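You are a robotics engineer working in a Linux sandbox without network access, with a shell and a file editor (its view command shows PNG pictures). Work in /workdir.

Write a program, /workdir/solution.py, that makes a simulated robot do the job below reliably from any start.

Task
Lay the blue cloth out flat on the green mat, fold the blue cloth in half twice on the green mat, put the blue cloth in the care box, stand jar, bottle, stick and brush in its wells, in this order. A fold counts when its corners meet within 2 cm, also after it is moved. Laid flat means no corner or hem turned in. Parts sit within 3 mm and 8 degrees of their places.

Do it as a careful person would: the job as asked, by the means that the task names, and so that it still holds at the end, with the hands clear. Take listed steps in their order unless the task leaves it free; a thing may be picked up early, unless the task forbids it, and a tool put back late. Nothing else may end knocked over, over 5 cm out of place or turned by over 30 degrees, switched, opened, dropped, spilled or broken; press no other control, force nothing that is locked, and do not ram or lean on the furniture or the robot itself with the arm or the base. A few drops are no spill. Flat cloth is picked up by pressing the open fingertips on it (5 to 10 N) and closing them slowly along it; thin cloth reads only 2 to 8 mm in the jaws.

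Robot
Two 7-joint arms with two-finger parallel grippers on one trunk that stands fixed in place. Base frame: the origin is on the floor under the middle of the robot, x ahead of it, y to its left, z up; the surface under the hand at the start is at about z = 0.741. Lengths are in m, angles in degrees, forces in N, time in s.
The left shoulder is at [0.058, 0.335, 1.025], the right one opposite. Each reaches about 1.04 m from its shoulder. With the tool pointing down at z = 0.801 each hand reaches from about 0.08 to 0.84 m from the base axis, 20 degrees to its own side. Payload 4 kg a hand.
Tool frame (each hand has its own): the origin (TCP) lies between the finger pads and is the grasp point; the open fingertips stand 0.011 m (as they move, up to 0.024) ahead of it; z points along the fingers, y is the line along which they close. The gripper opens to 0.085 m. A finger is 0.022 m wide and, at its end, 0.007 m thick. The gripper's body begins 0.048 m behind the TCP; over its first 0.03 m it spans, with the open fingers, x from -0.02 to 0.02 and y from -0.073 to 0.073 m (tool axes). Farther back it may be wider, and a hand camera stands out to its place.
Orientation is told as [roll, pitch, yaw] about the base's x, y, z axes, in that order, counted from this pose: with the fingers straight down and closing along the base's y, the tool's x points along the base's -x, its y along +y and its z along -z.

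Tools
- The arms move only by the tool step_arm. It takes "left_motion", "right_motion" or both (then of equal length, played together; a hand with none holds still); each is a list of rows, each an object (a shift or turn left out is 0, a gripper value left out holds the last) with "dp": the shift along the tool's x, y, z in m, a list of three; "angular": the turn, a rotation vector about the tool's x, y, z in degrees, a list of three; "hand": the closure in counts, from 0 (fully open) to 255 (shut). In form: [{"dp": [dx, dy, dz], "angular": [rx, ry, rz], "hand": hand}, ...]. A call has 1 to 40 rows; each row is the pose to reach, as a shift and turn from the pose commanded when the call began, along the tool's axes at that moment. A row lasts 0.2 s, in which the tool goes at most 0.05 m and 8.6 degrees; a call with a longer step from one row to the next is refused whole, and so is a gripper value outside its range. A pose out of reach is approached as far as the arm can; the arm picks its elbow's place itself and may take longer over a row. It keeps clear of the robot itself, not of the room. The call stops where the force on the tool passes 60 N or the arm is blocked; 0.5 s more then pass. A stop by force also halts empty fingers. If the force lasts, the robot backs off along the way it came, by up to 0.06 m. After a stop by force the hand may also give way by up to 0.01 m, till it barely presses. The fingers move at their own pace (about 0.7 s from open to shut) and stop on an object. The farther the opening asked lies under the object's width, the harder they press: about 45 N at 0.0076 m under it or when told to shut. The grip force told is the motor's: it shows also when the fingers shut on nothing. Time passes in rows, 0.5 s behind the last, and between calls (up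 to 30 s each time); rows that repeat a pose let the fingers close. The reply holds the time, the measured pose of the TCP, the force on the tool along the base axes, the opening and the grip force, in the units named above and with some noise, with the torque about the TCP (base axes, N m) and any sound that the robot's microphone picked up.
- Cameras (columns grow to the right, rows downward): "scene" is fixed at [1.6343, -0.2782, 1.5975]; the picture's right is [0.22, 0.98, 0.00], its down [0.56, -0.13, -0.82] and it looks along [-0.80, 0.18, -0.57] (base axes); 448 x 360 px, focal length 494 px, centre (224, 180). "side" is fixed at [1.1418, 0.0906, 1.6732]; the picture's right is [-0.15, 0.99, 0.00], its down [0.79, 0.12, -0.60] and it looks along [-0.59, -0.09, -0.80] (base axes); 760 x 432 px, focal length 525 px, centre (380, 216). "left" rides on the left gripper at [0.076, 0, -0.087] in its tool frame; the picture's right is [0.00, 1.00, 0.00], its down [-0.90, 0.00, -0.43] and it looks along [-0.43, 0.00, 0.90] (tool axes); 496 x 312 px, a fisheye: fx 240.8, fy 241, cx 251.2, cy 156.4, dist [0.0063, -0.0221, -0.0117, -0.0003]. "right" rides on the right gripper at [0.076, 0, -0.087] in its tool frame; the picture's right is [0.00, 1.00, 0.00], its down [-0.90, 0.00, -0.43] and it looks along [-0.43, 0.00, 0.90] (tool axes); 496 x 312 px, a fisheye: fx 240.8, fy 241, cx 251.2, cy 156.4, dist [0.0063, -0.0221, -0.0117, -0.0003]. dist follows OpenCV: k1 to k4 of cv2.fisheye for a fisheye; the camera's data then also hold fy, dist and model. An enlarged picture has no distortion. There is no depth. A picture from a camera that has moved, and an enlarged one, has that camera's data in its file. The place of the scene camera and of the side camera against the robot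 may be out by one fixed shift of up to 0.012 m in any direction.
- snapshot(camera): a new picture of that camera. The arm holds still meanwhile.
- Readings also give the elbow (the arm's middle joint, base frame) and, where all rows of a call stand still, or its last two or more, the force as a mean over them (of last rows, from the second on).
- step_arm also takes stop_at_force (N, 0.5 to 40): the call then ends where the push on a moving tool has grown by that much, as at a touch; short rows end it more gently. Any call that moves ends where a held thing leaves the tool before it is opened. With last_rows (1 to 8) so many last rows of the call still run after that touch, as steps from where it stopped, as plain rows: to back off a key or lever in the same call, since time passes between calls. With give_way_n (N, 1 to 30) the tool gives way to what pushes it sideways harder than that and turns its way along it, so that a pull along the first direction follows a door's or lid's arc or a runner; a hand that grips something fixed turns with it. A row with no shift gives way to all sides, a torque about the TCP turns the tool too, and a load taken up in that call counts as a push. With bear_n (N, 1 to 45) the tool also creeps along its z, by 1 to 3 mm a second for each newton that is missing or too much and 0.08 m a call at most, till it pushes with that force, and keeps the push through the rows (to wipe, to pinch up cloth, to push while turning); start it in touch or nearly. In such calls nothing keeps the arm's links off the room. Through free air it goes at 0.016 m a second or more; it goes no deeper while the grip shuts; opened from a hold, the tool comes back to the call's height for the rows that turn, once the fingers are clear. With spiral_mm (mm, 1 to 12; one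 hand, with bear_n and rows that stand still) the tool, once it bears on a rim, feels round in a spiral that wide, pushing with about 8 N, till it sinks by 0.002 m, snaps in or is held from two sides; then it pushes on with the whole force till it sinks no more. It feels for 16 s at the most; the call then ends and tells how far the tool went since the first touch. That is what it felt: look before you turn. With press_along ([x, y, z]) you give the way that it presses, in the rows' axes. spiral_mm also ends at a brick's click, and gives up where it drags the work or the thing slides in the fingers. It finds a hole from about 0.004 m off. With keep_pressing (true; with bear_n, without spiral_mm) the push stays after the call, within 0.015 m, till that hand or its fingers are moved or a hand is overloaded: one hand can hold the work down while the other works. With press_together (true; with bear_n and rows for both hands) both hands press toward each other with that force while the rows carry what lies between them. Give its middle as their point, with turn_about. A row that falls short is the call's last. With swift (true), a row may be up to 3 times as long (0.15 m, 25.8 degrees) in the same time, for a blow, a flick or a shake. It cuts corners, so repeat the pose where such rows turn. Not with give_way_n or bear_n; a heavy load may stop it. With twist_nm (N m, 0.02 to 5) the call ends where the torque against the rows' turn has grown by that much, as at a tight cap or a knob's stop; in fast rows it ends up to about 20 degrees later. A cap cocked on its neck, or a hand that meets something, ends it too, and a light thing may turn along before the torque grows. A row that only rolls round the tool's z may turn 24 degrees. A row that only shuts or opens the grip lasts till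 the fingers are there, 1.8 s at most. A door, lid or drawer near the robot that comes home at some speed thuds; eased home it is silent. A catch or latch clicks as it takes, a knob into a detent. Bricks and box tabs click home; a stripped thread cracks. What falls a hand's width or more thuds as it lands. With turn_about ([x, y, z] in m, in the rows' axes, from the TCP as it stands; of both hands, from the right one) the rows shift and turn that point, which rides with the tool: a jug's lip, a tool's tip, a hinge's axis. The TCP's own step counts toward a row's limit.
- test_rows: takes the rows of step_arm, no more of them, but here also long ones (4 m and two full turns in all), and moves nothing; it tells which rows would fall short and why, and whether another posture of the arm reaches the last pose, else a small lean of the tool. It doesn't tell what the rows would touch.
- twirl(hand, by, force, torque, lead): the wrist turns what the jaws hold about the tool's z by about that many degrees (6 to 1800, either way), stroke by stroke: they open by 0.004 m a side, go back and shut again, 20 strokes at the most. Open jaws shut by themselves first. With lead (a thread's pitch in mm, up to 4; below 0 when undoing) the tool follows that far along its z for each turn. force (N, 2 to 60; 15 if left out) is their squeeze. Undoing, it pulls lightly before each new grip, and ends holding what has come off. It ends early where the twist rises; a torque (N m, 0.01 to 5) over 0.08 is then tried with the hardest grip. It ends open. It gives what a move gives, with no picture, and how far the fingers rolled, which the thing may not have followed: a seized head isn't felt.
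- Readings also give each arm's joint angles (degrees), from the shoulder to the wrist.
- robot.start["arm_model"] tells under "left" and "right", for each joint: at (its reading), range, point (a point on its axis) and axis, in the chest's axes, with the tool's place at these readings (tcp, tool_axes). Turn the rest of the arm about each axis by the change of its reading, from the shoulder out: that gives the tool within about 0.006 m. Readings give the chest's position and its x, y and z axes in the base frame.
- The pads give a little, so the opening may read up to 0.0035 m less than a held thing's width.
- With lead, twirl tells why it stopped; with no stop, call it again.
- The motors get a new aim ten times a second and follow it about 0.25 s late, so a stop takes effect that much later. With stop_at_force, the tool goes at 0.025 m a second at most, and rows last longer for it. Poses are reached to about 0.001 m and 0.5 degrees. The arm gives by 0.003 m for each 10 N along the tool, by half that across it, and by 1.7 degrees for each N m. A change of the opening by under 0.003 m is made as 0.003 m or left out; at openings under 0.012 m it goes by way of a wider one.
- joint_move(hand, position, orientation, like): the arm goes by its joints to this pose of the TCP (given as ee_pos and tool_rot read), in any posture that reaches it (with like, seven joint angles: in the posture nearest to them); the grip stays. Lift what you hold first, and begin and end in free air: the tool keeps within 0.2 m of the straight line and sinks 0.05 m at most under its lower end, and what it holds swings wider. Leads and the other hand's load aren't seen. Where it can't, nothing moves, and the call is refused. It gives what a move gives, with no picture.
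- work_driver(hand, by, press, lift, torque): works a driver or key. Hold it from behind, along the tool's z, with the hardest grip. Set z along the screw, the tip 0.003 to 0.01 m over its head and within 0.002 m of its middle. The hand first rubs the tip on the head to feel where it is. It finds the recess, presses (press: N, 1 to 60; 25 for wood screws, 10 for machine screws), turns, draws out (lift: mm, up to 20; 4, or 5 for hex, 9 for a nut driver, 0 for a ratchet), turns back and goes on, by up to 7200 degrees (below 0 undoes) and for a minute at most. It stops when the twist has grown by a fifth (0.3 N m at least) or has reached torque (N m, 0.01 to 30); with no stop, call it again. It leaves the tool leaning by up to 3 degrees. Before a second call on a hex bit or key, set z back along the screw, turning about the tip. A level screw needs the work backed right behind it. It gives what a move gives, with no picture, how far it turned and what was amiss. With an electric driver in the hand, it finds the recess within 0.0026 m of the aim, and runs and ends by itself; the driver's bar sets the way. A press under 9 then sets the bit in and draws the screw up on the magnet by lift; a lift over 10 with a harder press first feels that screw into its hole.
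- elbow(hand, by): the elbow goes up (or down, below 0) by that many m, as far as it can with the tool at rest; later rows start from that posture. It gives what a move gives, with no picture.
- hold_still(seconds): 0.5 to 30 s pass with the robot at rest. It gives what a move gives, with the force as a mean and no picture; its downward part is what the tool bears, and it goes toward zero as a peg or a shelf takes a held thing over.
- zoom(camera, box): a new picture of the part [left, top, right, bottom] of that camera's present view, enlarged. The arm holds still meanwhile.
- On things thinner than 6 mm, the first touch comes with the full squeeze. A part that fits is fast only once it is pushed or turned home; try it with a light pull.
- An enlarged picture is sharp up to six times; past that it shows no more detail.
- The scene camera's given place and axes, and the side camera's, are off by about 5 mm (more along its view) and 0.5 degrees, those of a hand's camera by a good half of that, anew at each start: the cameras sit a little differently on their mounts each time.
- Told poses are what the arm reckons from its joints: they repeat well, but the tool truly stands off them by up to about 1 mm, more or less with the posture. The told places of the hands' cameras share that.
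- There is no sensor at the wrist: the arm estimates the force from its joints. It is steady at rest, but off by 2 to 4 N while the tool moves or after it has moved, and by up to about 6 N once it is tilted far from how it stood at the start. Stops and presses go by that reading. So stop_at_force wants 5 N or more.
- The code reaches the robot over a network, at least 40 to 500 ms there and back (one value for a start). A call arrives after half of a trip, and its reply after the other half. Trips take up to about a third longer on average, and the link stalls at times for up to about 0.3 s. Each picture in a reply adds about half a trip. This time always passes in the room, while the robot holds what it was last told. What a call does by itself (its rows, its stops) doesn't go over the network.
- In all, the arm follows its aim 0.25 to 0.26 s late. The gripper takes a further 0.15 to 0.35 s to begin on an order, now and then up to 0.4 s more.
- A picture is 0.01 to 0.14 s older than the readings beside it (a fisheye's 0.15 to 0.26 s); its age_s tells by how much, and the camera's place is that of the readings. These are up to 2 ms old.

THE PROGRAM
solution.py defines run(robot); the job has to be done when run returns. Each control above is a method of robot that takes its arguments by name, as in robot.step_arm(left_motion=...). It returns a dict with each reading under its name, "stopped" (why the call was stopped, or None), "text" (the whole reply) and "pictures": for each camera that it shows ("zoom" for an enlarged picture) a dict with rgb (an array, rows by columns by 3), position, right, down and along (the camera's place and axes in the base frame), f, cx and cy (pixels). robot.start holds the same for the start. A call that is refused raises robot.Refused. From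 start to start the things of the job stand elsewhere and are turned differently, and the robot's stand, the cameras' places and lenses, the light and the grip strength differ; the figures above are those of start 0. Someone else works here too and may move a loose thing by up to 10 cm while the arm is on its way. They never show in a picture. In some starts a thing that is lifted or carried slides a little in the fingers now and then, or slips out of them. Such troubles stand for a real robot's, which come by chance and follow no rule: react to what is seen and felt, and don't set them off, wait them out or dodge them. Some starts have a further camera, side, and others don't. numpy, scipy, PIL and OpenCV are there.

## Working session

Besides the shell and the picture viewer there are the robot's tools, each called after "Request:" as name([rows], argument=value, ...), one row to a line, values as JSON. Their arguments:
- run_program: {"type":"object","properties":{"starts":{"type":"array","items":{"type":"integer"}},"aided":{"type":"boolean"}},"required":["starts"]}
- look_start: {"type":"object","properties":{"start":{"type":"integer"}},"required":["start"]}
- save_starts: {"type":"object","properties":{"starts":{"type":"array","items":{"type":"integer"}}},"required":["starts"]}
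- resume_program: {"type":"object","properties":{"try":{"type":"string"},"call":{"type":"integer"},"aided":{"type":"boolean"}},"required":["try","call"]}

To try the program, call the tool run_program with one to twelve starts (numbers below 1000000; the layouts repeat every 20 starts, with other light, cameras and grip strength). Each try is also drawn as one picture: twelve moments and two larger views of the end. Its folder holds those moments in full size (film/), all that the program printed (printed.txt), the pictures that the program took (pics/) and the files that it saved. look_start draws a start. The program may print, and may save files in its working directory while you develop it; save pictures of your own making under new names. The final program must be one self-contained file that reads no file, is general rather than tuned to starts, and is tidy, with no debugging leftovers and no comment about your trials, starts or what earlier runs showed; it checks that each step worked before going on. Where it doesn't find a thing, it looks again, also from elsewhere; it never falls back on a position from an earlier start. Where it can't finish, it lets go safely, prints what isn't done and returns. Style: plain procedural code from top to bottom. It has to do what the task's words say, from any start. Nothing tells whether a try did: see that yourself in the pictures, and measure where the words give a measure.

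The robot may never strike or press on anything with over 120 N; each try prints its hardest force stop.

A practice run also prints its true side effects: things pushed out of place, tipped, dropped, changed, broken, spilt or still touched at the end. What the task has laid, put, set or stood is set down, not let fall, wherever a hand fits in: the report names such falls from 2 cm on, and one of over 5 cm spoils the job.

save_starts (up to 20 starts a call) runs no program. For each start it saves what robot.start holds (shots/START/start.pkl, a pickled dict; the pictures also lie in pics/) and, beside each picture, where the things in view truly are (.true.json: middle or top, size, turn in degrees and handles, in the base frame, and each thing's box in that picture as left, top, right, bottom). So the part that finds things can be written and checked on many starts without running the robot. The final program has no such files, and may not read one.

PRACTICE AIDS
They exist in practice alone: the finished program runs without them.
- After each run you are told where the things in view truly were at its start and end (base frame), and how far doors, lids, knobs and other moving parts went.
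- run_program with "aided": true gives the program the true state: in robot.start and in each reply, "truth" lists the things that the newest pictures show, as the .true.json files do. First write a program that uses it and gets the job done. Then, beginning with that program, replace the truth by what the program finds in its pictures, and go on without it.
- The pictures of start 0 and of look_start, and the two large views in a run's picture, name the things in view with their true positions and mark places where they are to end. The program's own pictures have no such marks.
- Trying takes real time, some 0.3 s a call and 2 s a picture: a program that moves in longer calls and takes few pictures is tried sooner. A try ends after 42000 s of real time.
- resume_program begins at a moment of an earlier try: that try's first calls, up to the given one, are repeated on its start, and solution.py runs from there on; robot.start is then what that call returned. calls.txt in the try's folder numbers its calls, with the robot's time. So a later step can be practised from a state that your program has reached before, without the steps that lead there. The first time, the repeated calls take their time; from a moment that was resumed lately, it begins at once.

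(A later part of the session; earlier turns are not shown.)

```bash
cd /workdir && ls && ls src dev && wc -l src/*.py
```

```text
__pycache__
dev
pics
runs
shots
solution.py
src
start0
tmp
dev:
e1.py
e10.py
e11.py
e12.py
e13.py
e14.py
e2.py
e3.py
e4.py
e5.py
e6.py
e7.py
e8.py
e9.py
fake.py
lib.py
mk.sh
off.py
plans.py
s1.py
show.py
srcmod.py
u1.py
u2.py
wrap.py

src:
a_base.py
b_survey.py
c_outline.py
d_handle.py
e_spread.py
f_fold.py
  305 src/a_base.py
   86 src/b_survey.py
  113 src/c_outline.py
  127 src/d_handle.py
  110 src/e_spread.py
  120 src/f_fold.py
  861 total
```

```bash
cd /workdir && cat src/a_base.py src/b_survey.py
```

```text
"""Spread a cloth on the mat, fold it twice, put it in the care box and stand four things in the box's wells.

A pose is [x, y, z, heading, lean x, lean y]: the place of the shut fingertips, the direction in which the
hand's camera stands out, and the way the fingers point off the vertical, in degrees.
"""
import cv2
import numpy as np
from scipy import ndimage
from scipy.optimize import least_squares
from scipy.spatial.transform import Rotation

LEFT, RIGHT = 'left', 'right'
HANDS = (LEFT, RIGHT)
SIGN = {LEFT: 1, RIGHT: -1}
DOWN = np.diag([-1.0, 1.0, -1.0])
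FULL = 0.085                                # widest opening
TIP = 0.024                                 # shut fingertips ahead of the TCP
WRIST = 0.334                               # wrist behind the fingertips
NEAREST, FARTHEST = 0.31, 0.712             # wrist from the shoulder
CAMERA = np.array([0.076, 0.0, -0.087])     # hand camera in the tool frame
SIGHT = np.array([-0.233, 0.0, 0.972])      # middle of the part of its view that the fingers leave free

state = {}


class Trouble(Exception):
    """The job cannot go on."""


# ---------------------------------------------------------------- geometry

def unit(degrees):
    return np.array([np.cos(np.radians(degrees)), np.sin(np.radians(degrees))])


def angle(v):
    return np.degrees(np.arctan2(v[1], v[0]))


def wrap(degrees):
    return (degrees + 180) % 360 - 180


def norm(v):
    return np.linalg.norm(v, axis=-1)


def along(v):
    return v / max(norm(v), 1e-9)


def square_to(v):
    """The vector turned left by a right angle."""
    return np.array([-v[1], v[0]])


def above(xy, height=0.0):
    return np.array([xy[0], xy[1], state['table'] + height])


def shifted(q, *delta):
    return q + np.r_[delta, np.zeros(6 - len(delta))]


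def tilt(lean):
    return Rotation.from_rotvec([lean[1], -lean[0], 0], degrees=True).as_matrix()


def frame(q):
    return tilt(q[4:]) @ Rotation.from_euler('z', q[3] + 180, degrees=True).as_matrix() @ DOWN


def backed(q, distance):
    return shifted(q, *(-distance * frame(q)[:, 2]))


def shoulder(hand):
    return state['chest'] + [0.058, 0.335 * SIGN[hand], 0]


def bearing(hand, p):
    return angle(np.asarray(p)[:2] - shoulder(hand)[:2])


def stretch(hand, q):
    return norm(backed(q, WRIST)[:3] - shoulder(hand))


def make_pose(hand, tip, heading, lean=(0, 0)):
    """The pose, with its heading counted the way the wrist can turn."""
    out = bearing(hand, tip)
    return np.array([*tip, out + wrap(heading - out), *lean], float)


def reaching(hand, tip, heading, lean=(0, 0)):
    """The pose, leaning toward or away from the shoulder as far as the arm's reach asks."""
    q = make_pose(hand, tip, heading, lean)
    out = unit(bearing(hand, tip))
    for _ in range(70):
        if NEAREST < stretch(hand, q) < FARTHEST:
            break
        q[4:] += out if stretch(hand, q) >= FARTHEST else -out
    return q


def raised(hand, q, height):
    return np.r_[q[:2], q[2] + height, q[3], reaching(hand, q[:3] + [0, 0, height], q[3], q[4:])[4:]]


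# ---------------------------------------------------------------- motion

def call(name, **arguments):
    reply = getattr(state['robot'], name)(**arguments)
    if 'left_ee_pos' in reply:
        state['now'] = reply
    return reply


def reading(hand, name):
    return state['now'][f'{hand}_{name}']


def tool(hand):
    axes = Rotation.from_euler('xyz', reading(hand, 'tool_rot'), degrees=True).as_matrix() @ DOWN
    return np.array(reading(hand, 'ee_pos'), float), axes


def pose(hand):
    tcp, axes = tool(hand)
    z = axes[:, 2]
    lean = along(z[:2]) * np.degrees(np.arctan2(norm(z[:2]), -z[2]))
    rough = bearing(hand, tcp) - SIGN[hand] * (8 + reading(hand, 'joint angles')[6])
    heading = rough + wrap(angle(tilt(lean).T @ axes[:, 0]) - rough)
    return np.array([*(tcp + TIP * z), heading, *lean])


def counts(width):
    return int(np.clip(round(255 * (1 - width / FULL)), 0, 255))


def tips_ahead(width):
    """How far the fingertips stand ahead of the TCP at this opening."""
    return np.interp(width, [0, 0.03, 0.05, 0.07, FULL], [TIP, 0.0232, 0.0208, 0.0163, 0.011])


def step(paths, widths=None, **options):
    """One call of step_arm; paths and widths give each hand's poses and openings row by row."""
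    for hand, path in paths.items():
        tcp, axes = tool(hand)
        rows = []
        for i, q in enumerate(path):
            turn = Rotation.from_matrix(axes.T @ frame(q)).as_rotvec(degrees=True)
            rows.append({'dp': (axes.T @ (backed(q, TIP)[:3] - tcp)).tolist(), 'angular': turn.tolist()})
            if widths and hand in widths:
                rows[-1]['hand'] = counts(widths[hand][i])
        options[hand + '_motion'] = rows
    return call('step_arm', **options)


def move(ways, speed=0.22, spin=40, grip=None, settle=0, **options):
    """Take the hands through their lists of poses together; tells whether they got to the end."""
    ways = {hand: np.vstack([pose(hand), *way]) for hand, way in ways.items()}
    legs = [np.diff(way, axis=0) for way in ways.values()]
    times = np.max([np.maximum(norm(leg[:, :3]) / speed, norm(leg[:, 3:]) / spin) for leg in legs], axis=0)
    marks = np.r_[0, np.cumsum(np.maximum(times, 1e-3))]
    count = int(np.ceil(marks[-1] / 0.2)) + 1
    pace = np.ones(count)
    pace[[0, -1]] = 0.5
    clock = np.r_[np.cumsum(pace) / pace.sum(), np.ones(settle)] * marks[-1]
    paths = {hand: np.array([np.interp(clock, marks, column) for column in way.T]).T for hand, way in ways.items()}
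    if speed > 0.22 or spin > 40:
        options['swift'] = True
    done = 0
    while done < len(clock):
        part = {hand: path[done:done + 40] for hand, path in paths.items()}
        reply = step(part, {hand: [width] * 40 for hand, width in (grip or {}).items()}, **options)
        peek(reply)
        if reply['stopped'] and 'left the tool' in reply['stopped']:
            gaps = sum(norm((path - pose(hand)) * [1, 1, 1, 0.004, 0.004, 0.004]) for hand, path in part.items())
            done += int(np.argmin(gaps)) + 1
            done = min(done, len(clock) - 1) if gaps[-1] > 0.004 else done
        elif reply['stopped'] or any('out of reach' in key for key in reply):
            return False
        else:
            done += 40
    return True


def go(hand, *way, grip=None, **options):
    return move({hand: way}, grip=None if grip is None else {hand: grip}, **options)


def travel(goals, grip=None, settle=0, height=0.16):
    """Brisk move through free air, at least so high above the table on the way."""
    ways = {}
    for hand, goal in goals.items():
        start = pose(hand)
        far = norm(goal[:2] - start[:2]) > 0.03 or abs(goal[3] - start[3]) > 15
        lifts = [max(0, state['table'] + height - q[2]) if far else 0 for q in (start, goal)]
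        ways[hand] = [raised(hand, start, lifts[0]), raised(hand, goal, lifts[1]), goal]
    return move(ways, speed=0.33, spin=80, grip=grip, settle=settle)


def lift(hands, height, speed=0.12, **options):
    return move({hand: [raised(hand, pose(hand), height)] for hand in hands}, speed=speed, **options)


def rest_pose(hand):
    """Beside the work and above everything on the table."""
    return reaching(hand, [0.44, 0.42 if hand == LEFT else -0.40, state['table'] + 0.3], 0, (10, 0))


def holding(hand):
    return reading(hand, 'grip_width') > 0.0008


# ---------------------------------------------------------------- cameras

def project(pic, points):
    d = np.asarray(points, float) - pic['position']
    x, y, z = d @ pic['right'], d @ pic['down'], d @ pic['along']
    if pic.get('model') == 'fisheye':
        r = np.hypot(x, y) + 1e-12
        theta = np.arctan2(r, z)
        scale = np.where(theta < 1.2, theta * np.polyval([*pic['dist'][::-1], 1], theta ** 2), 1e3) / r
    else:
        scale = 1 / np.maximum(z, 1e-4)
    return np.stack([pic['cx'] + pic['f'] * x * scale, pic['cy'] + pic.get('fy', pic['f']) * y * scale], -1)


def colours(pic, points):
    """The colours in which a two-dimensional array of points shows; black outside the picture."""
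    uv = project(pic, points).astype(np.float32)
    return cv2.remap(pic['rgb'], uv[..., 0], uv[..., 1], cv2.INTER_LINEAR).astype(np.float32)


def grid(centre, half, pitch):
    """Square array of places round a centre; rows run along x and columns along y."""
    ticks = np.arange(-round(half / pitch), round(half / pitch) + 1) * pitch
    return np.stack(np.meshgrid(centre[0] + ticks, centre[1] + ticks, indexing='ij'), -1)


def plan(pic, places, height=0.0):
    """The picture as it falls on the level plane so high above the table."""
    return colours(pic, np.dstack([places, np.full(places.shape[:2], state['table'] + height)]))


def corrected(pic, error):
    """A hand camera's picture with the error of its mount (shift and turn, in tool axes) taken out."""
    axes = pic['axes']
    turn = Rotation.from_rotvec(axes @ error[3:]).as_matrix()
    return {**pic, 'position': pic['position'] + axes @ error[:3],
            **{name: turn @ pic[name] for name in ('right', 'down', 'along')}}


def hand_picture(hand, pic):
    return corrected({**pic, 'axes': tool(hand)[1]}, state['mount'][hand])


def snapshot(camera):
    pic = call('snapshot', camera=camera)['pictures'][camera]
    return hand_picture(camera, pic) if camera in HANDS else pic


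def close_up(hand, target, radius):
    """Enlarged picture from a hand's camera of the ball round the target."""
    tcp, axes = tool(hand)
    lens = {**state['lens'][hand], 'position': tcp + axes @ CAMERA, 'right': axes @ [0, 1, 0],
            'down': axes @ [-0.902, 0, -0.431], 'along': axes @ [-0.431, 0, 0.902]}
    rows, columns = lens['rgb'].shape[:2]
    half = min(lens['f'] * np.arctan(radius / norm(target - lens['position'])), rows / 2)
    u, v = np.clip(project(lens, target), half, [columns - half, rows - half])
    box = [int(u - half), int(v - half), int(u + half), int(v + half)]
    return hand_picture(hand, call('zoom', camera=hand, box=box)['pictures']['zoom'])


def look_pose(hand, target, distance, heading=None, slant=(0, 0)):
    """Pose from which the hand's camera looks down on the target, at no more slant than asked or needed."""
    out = bearing(hand, target)
    heading = out if heading is None else heading
    q = make_pose(hand, target, heading, 13.5 * unit(heading) + slant)
    for _ in range(50):
        q[:3] = target - frame(q) @ (CAMERA + SIGHT * distance - [0, 0, TIP])
        if NEAREST < stretch(hand, q) < FARTHEST:
            break
        q[4:] += unit(out) if stretch(hand, q) >= FARTHEST else -unit(out)
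    return q


def green(rgb):
    r, g, b = np.moveaxis(rgb + 1, -1, 0)
    return (g > 1.15 * r) & (g > 1.06 * b) & (g > 25)


def blue(rgb):
    r, g, b = np.moveaxis(cv2.GaussianBlur(rgb, (0, 0), 0.8) + 1, -1, 0)
    return (b > 1.25 * r) & (b > 1.03 * g) & (b > 45)


def largest(mask):
    labels, count = ndimage.label(ndimage.binary_opening(mask, iterations=2))
    if count == 0:
        return labels > 0
    return ndimage.binary_fill_holes(labels == 1 + np.argmax(np.bincount(labels.ravel())[1:]))


# ---------------------------------------------------------------- the mat and the cameras' mounts

def begin(robot):
    state.update(robot=robot, now=robot.start, table=0.741, chest=np.array(robot.start['chest position']),
                 lens={hand: robot.start['pictures'][hand] for hand in HANDS},
                 mount={hand: np.zeros(6) for hand in HANDS}, things={}, done=[])


def find_mat(pics):
    """Middle, turn and half side of the mat, from whatever the pictures show of it."""
    places = grid([0.6, 0], 0.7, 0.004)
    mask = largest(np.any([green(plan(pic, places)) for pic in pics], axis=0))
    if mask.sum() * 0.004 ** 2 < 0.08:
        return None
    middle, sides, turn = cv2.minAreaRect(places[mask].astype(np.float32))
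    return np.array([*middle, (turn + 45) % 90 - 45, np.mean(sides) / 2])


def mat_edges(pic, mat, margin):
    """Rays to the points where the picture shows the mat's green next to bare wood, and the side of each."""
    rays, sides = [], []
    offsets = np.linspace(-margin, margin, 49)
    for side in (-1, 0, 1):
        out = unit(mat[2] + 90 * side)
        line = mat[:2] + out * mat[3] + np.outer(np.linspace(-0.93, 0.93, 60) * mat[3], square_to(out))
        strips = plan(pic, line[:, None] + offsets[:, None] * out)
        inner, outer = strips[:, :8].mean(1), strips[:, -8:].mean(1)
        step_colour = inner - outer
        share = np.einsum('ijk,ik->ij', strips - outer[:, None], step_colour) / (norm(step_colour) ** 2 + 1)[:, None]
        good = green(inner) & (outer[:, 0] > 1.1 * outer[:, 1]) & (outer[:, 1] > outer[:, 2]) & (outer[:, 0] > 50)
        good &= np.abs(np.diff(ndimage.uniform_filter1d(share, 5, axis=1), axis=1)).sum(1) < 1.6
        edge = line + np.outer((np.clip(share, 0, 1).mean(1) * 2 - 1) * margin, out)
        rays += [above(p) - pic['position'] for p in edge[good]]
        sides += [side] * int(good.sum())
    return np.reshape(rays, (-1, 3)), np.array(sides, int)


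def fit_mounts(views, mat):
    """Find the mat and the errors of the hand cameras' mounts that make all views of its edges agree."""
    spread = np.r_[[0.003] * 3, [0.006] * 3]
    x = np.r_[mat, state['table'], np.zeros(12)]
    for margin in (0.02, 0.01):
        seen = []
        for hand, pic in views:
            error = x[5:11] if hand == LEFT else x[11:]
            rays, sides = mat_edges(corrected(pic, error), x[:4], margin)
            seen.append((hand, pic, Rotation.from_rotvec(-pic['axes'] @ error[3:]).apply(rays), sides))

        def misfit(x):
            parts = [(x[5:] / np.tile(spread, 2)), [(x[4] - state['table']) / 0.002]]
            for hand, pic, rays, sides in seen:
                error = x[5:11] if hand == LEFT else x[11:]
                eye = pic['position'] + pic['axes'] @ error[:3]
                rays = Rotation.from_rotvec(pic['axes'] @ error[3:]).apply(rays)
                points = eye[:2] + rays[:, :2] * ((x[4] - eye[2]) / rays[:, 2:])
                off = np.sum((points - x[:2]) * unit(x[2] + 90 * sides).T, 1) - x[3]
                parts.append(0.6 * np.arcsinh(off / (0.0004 + 0.002 * norm(rays))))
            return np.concatenate(parts)

        if sum(len(sides) for *_, sides in seen) < 150:
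            return None
        x = least_squares(misfit, x, x_scale=np.r_[0.003, 0.003, 0.3, 0.003, 0.003, spread, spread]).x
    return x


def survey_mat():
    """Find the mat, then look at it from three sides with each hand to learn how their cameras sit."""
    pics = list(state['now']['pictures'].values())
    mat = find_mat([state['now']['pictures']['scene']])
    if mat is None:
        travel({hand: rest_pose(hand) for hand in HANDS}, settle=1)
        mat = find_mat(pics + [snapshot(camera) for camera in ('scene', *HANDS)])
    if mat is None:
        raise Trouble('the mat was not found')
    views = []
    for heading, ahead, aside, height in ((-90, -0.06, 0.17, 0.28), (0, -0.17, 0.2, 0.13), (90, -0.04, 0.17, 0.3)):
        travel({hand: reaching(hand, above(mat[:2] + [ahead, aside * SIGN[hand]], height), heading * SIGN[hand])
                for hand in HANDS}, settle=2, height=0.13)
        views += [(hand, snapshot(hand)) for hand in HANDS]
    mat = find_mat([pic for _, pic in views])
    fit = None if mat is None else fit_mounts(views, mat)
    if fit is None:
        raise Trouble("the mat's edges were not seen")
    state.update({'mat': fit[:2], 'mat size': fit[3], 'table': fit[4], 'mount': {LEFT: fit[5:11], RIGHT: fit[11:]}})
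```

```bash
cd /workdir && cat src/c_outline.py src/d_handle.py
```

```text
# ---------------------------------------------------------------- seeing the cloth

PITCH = 0.0015          # of the cloth's plan views
SPACING = 0.004         # of the points on its outline
HEM = 0.31              # rough length of a hem


def cloth_in(pic, centre, half=0.36):
    """The cloth's middle, area and outline (counterclockwise) in a picture, and whether all of it shows."""
    places = grid(centre, half, PITCH)
    view = plan(pic, places)
    mask = largest(blue(view))
    if mask.sum() * PITCH ** 2 < 0.004:
        return None
    border = max(cv2.findContours(mask.astype(np.uint8), cv2.RETR_EXTERNAL, cv2.CHAIN_APPROX_NONE)[0], key=len)[:, 0]
    line = ndimage.gaussian_filter1d(places[border[:, 1], border[:, 0]], 1.2, axis=0, mode='wrap')
    if np.sum(line[:, 0] * np.roll(line[:, 1], -1) - line[:, 1] * np.roll(line[:, 0], -1)) < 0:
        line = line[::-1]
    line = np.vstack([line, line[:1]])
    run = np.r_[0, np.cumsum(norm(np.diff(line, axis=0)))]
    marks = np.linspace(0, run[-1], int(run[-1] / SPACING), endpoint=False)
    seen = ndimage.binary_erosion(view.sum(-1) > 0, iterations=4)
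    return {'middle': places[mask].mean(0), 'area': mask.sum() * PITCH ** 2, 'whole': not (mask & ~seen).any(),
            'outline': np.stack([np.interp(marks, run, line[:, k]) for k in (0, 1)], 1), 'pic': pic,
            'depth': ndimage.distance_transform_edt(mask) * PITCH, 'origin': places[0, 0]}


def inside(cloth, points):
    """How far these points lie inside the cloth's outline."""
    cells = (np.asarray(points) - cloth['origin']) / PITCH
    return ndimage.map_coordinates(cloth['depth'], np.moveaxis(cells, -1, 0), order=1)


def turning(outline, reach):
    """The angle by which the outline turns left at each point, judged from so many points on either side."""
    return wrap(angle((np.roll(outline, -reach, 0) - outline).T) - angle((outline - np.roll(outline, reach, 0)).T))


def hems(cloth):
    """Stretches of the outline that may be a hem between two corners, the likeliest first."""
    outline = cloth['outline']
    count = len(outline)
    turn = turning(outline, 5)
    inward = unit(angle((np.roll(outline, -5, 0) - np.roll(outline, 5, 0)).T) + 90).T
    thin = inside(cloth, outline + 0.05 * inward) < 0.03
    peaks = np.nonzero((turn > 35) & (turn == ndimage.maximum_filter1d(turn, 11, mode='wrap')))[0]
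    notches = np.nonzero((turn < -15) & (turn == ndimage.minimum_filter1d(turn, 11, mode='wrap')))[0]
    corners = {i: min(turn[i], 85, 190 - turn[i]) / 85 for i in peaks}
    starts = {**{(i + 4) % count: 0.4 for i in notches}, **corners}
    ends = {**{(i - 4) % count: 0.4 for i in notches}, **corners}
    found = []
    for i, first in starts.items():
        for j, last in ends.items():
            between = np.arange(i, i + (j - i) % count + 1) % count
            length = len(between) * SPACING
            if 0.12 < length < 0.46 and norm(outline[i] - outline[j]) > 0.1:
                bends = turn[between[7:-7]]
                flaws = max(bends.max() - 30, 0) / 130 + max(-bends.min() - 12, 0) / 45 + 2 * thin[between[7:-7]].mean()
                misfit = max((HEM - 0.02 - length) / 0.12, (length - HEM - 0.02) / 0.05, 0)
                found.append((first + last - flaws - misfit + 3 * min(length - HEM, 0), outline[between]))
    return sorted(found, key=lambda hem: -hem[0])


def quadrangle(cloth):
    """Corners (counterclockwise) of the four straight lines that fit the outline, and how far it strays from each."""
    outline = cloth['outline']
    middle, sides, turn = cv2.minAreaRect(outline.astype(np.float32))
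    lines, strays = [], []
    for k in range(4):
        out = unit(turn + 90 * k)
        u, v = (outline - middle) @ square_to(out), (outline - middle) @ out
        part = (np.abs(u) < 0.43 * sides[1 - k % 2]) & (v > 0)
        weights = np.ones(part.sum())
        for _ in range(6):
            fit = np.polyfit(u[part], v[part], 1, w=weights)
            off = v[part] - np.polyval(fit, u[part])
            weights = 1 / np.hypot(off, 0.002)
        normal = out - fit[0] * square_to(out)
        lines.append([*normal, fit[1] + normal @ middle])
        strays.append(np.abs(off).max())
    lines = np.array(lines)
    corners = np.array([np.linalg.solve(lines[[k - 1, k], :2], lines[[k - 1, k], 2]) for k in range(4)])
    return corners, np.array(strays)


def flaws(cloth):
    """The quadrangle's corners and sides, and the worst gap between the cloth and each corner and each side."""
    corners, strays = quadrangle(cloth)
    gaps = np.array([norm(cloth['outline'] - corner).min() for corner in corners])
    return corners, norm(np.roll(corners, -1, 0) - corners), gaps, strays


def look_at_cloth(hand=None, radius=0.25):
    """Look down on the cloth, from wherever it takes to see all of it. With a hand given, the other stays put."""
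    best = None
    for attempt in range(4):
        centre = state['cloth']
        eye = hand or (LEFT if centre[1] > 0.08 else RIGHT)
        view = look_pose(eye, above(centre), min(radius * 1.9 + 0.03 * attempt, 0.52))
        goals = {eye: view} if hand else {**{other: rest_pose(other) for other in HANDS}, eye: view}
        travel(goals, grip={other: FULL for other in goals}, settle=1)
        cloth = cloth_in(close_up(eye, above(centre), radius * (1 + 0.15 * attempt)), centre)
        if cloth and cloth['whole'] and norm(cloth['outline'] - centre).max() < 1.25 * radius * (1 + 0.15 * attempt):
            state['cloth'] = cloth['middle']
            return cloth
        best = cloth or best
        cloth = cloth_in(snapshot(eye), centre, 0.6) or cloth_in(snapshot('scene'), state['mat'], 0.6)
        if cloth:
            state['cloth'] = cloth['middle']
    if best is None:
        raise Trouble('the cloth was not found')
    return best

# ---------------------------------------------------------------- handling the cloth

PAD = 0.011             # half the width of a finger
PINCH = 0.04            # opening from which flat cloth is gathered


def touch_pose(hand, place, heading, width=PINCH, lean=0):
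    """Pose with both open fingertips on the table round the place; None where no lean along the heading reaches it."""
    outward = 1 if abs(wrap(heading - bearing(hand, place))) < 90 else -1
    for extra in sorted(range(-15, 50), key=abs):
        slope = lean + outward * extra
        q = make_pose(hand, above(place, PAD * abs(np.sin(np.radians(slope)))), heading, slope * unit(heading))
        q = backed(q, tips_ahead(width) - TIP)
        if NEAREST < stretch(hand, q) < FARTHEST:
            return q
    return None


def pinch_site(cloth, corner, heading):
    """The place nearest to a corner at which both fingertips come down on the cloth."""
    places = grid(corner, 0.09, 0.002).reshape(-1, 2)
    ahead = unit(heading)
    pads = [s * 0.007 * ahead + t * (PINCH / 2 + 0.0035) * square_to(ahead) for s in (-1, 1) for t in (-1, 1)]
    shortfall = np.maximum(0.004 - inside(cloth, places[:, None] + pads).min(1), 0)
    return places[np.argmin(norm(places - corner) + 30 * shortfall)]


def apart(poses):
    """Whether both hands can be at these poses at once."""
    if any(q is None for q in poses.values()):
        return False
    left, right = (np.linspace(poses[hand][:3], backed(poses[hand], WRIST)[:3], 8) for hand in HANDS)
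    return norm(left[:, None] - right).min() > 0.2 and abs(wrap(angle(left[0] - right[0]) - 90)) < 108


def press(hands, force=8):
    step({hand: [pose(hand)] * 3 for hand in hands}, bear_n=force)


def land(poses, width, force=8, height=0.16):
    """Bring the open fingertips down and press them on the cloth."""
    grip = {hand: width for hand in poses}
    arrived = travel({hand: raised(hand, q, 0.045) for hand, q in poses.items()}, grip=grip, height=height)
    if arrived:
        move({hand: [shifted(q, 0, 0, 0.006)] for hand, q in poses.items()}, speed=0.1, grip=grip)
        press(poses, force)
    return arrived


def knead(widths, shifts, force=8, **options):
    """Work the pressing fingers through these openings while each hand slides through its list of shifts."""
    jog = 0.0008 * (np.arange(len(widths)) % 2)
    paths = {hand: [shifted(pose(hand), *(shift + [tiny, 0])) for shift, tiny in zip(way, jog)]
             for hand, way in shifts.items()}
    peek(step(paths, {hand: widths for hand in shifts}, bear_n=force, **options))


def gather(hands, width=PINCH, sweep=(0, 0)):
    """Close the pressing fingers slowly, so that the cloth rises between them."""
    widths = np.r_[np.linspace(width, 0.013, int(width / 0.0075))[1:], 0, 0, 0, 0, 0]
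    way = np.outer(1 - np.r_[width, widths[:-1]] / width, sweep)
    knead(widths, {hand: way for hand in hands})


def pinch(poses):
    """Pinch up the cloth at these poses; tells whether every hand has it."""
    if any(q is None for q in poses.values()) or not land(poses, PINCH):
        return False
    gather(poses)
    lift(poses, 0.02)
    peek('say', 'pinch', *[(hand[0], reading(hand, 'grip_width'), reading(hand, 'grip_force')) for hand in poses])
    return all(holding(hand) for hand in poses)


def let_go(hands):
    """Lower the hands to the table, open them and lift them clear."""
    move({hand: [reaching(hand, above(pose(hand), 0.008), pose(hand)[3], pose(hand)[4:])] for hand in hands}, speed=0.12)
    step({hand: [pose(hand)] for hand in hands}, {hand: [PINCH] for hand in hands})
    lift(hands, 0.08)


def grasp(hands=HANDS, line=None, leans=None):
    """How the hands stand on the line from the right to the left one: middle, direction and each hand's seat."""
    tips = np.array([pose(hand)[:2] for hand in hands])
    line = 90 + wrap(angle(tips[0] - tips[1]) - 90) if line is None else line
    seats = {hand: [(tip - tips.mean(0)) @ unit(line), pose(hand)[3] - line, (leans or {}).get(hand, 0)]
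             for hand, tip in zip(hands, tips)}
    return {'middle': tips.mean(0), 'line': line, 'seats': seats}


def carry(hold, *stations, speed=0.13, settle=0, **options):
    """Move the holding hands as one through stations of middle, height and lean, with their line as the hold has it."""
    ways = {hand: [reaching(hand, above(middle + offset * unit(hold['line']), height), hold['line'] + heading,
                            own * unit(hold['line']) + lean) for middle, height, lean in stations]
            for hand, (offset, heading, own) in hold['seats'].items()}
    hold['middle'] = stations[-1][0]
    return move(ways, speed=speed, spin=30, settle=settle, **options)


def swing(hold, middle, height, line):
    """Carry the hanging cloth to a place, turning it on the way."""
    count = int(abs(line - hold['line']) / 12) + 1
    rise = pose(next(iter(hold['seats'])))[2] - state['table']
    course = np.linspace([*hold['middle'], rise, hold['line']], [*middle, height, line], count + 1)[1:]
    ways = {hand: [reaching(hand, above(at[:2] + offset * unit(at[3]), at[2]), at[3] + heading, own * unit(at[3]))
                   for at in course] for hand, (offset, heading, own) in hold['seats'].items()}
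    hold.update(middle=np.array(middle), line=line)
    return move(ways, speed=0.14, spin=30, settle=2)


def tauten(hold, most):
    """Draw the hands apart till the cloth between them is just taut."""
    line = unit(hold['line'])
    go(LEFT, shifted(pose(LEFT), *(most * line)), speed=0.05, stop_at_force=6)
    half = (pose(LEFT) - pose(RIGHT))[:2] @ line / 2 - 0.002
    hold['middle'] = (pose(LEFT) + pose(RIGHT))[:2] / 2
    for hand in HANDS:
        hold['seats'][hand][0] = SIGN[hand] * half
    peek('say', 'taut', 2 * half, reading(LEFT, 'contact_force'), reading(LEFT, 'grip_width'), reading(RIGHT, 'grip_width'))


def lay(hold, foot, way, length, end, lean=0, floor=0.0):
    """Let the hanging cloth's lower edge touch at the foot and lay the rest down along the way."""
    profile = [(0.1 * length, length - 0.018, 0), (0.6 * length, 0.55 * length, 0.5), (length - 0.02, 0.035, 1),
               (length + 0.008, end, 1)]
    return carry(hold, *[(foot + way * s, floor + z, -way * lean * share) for s, z, share in profile], speed=0.11)
```

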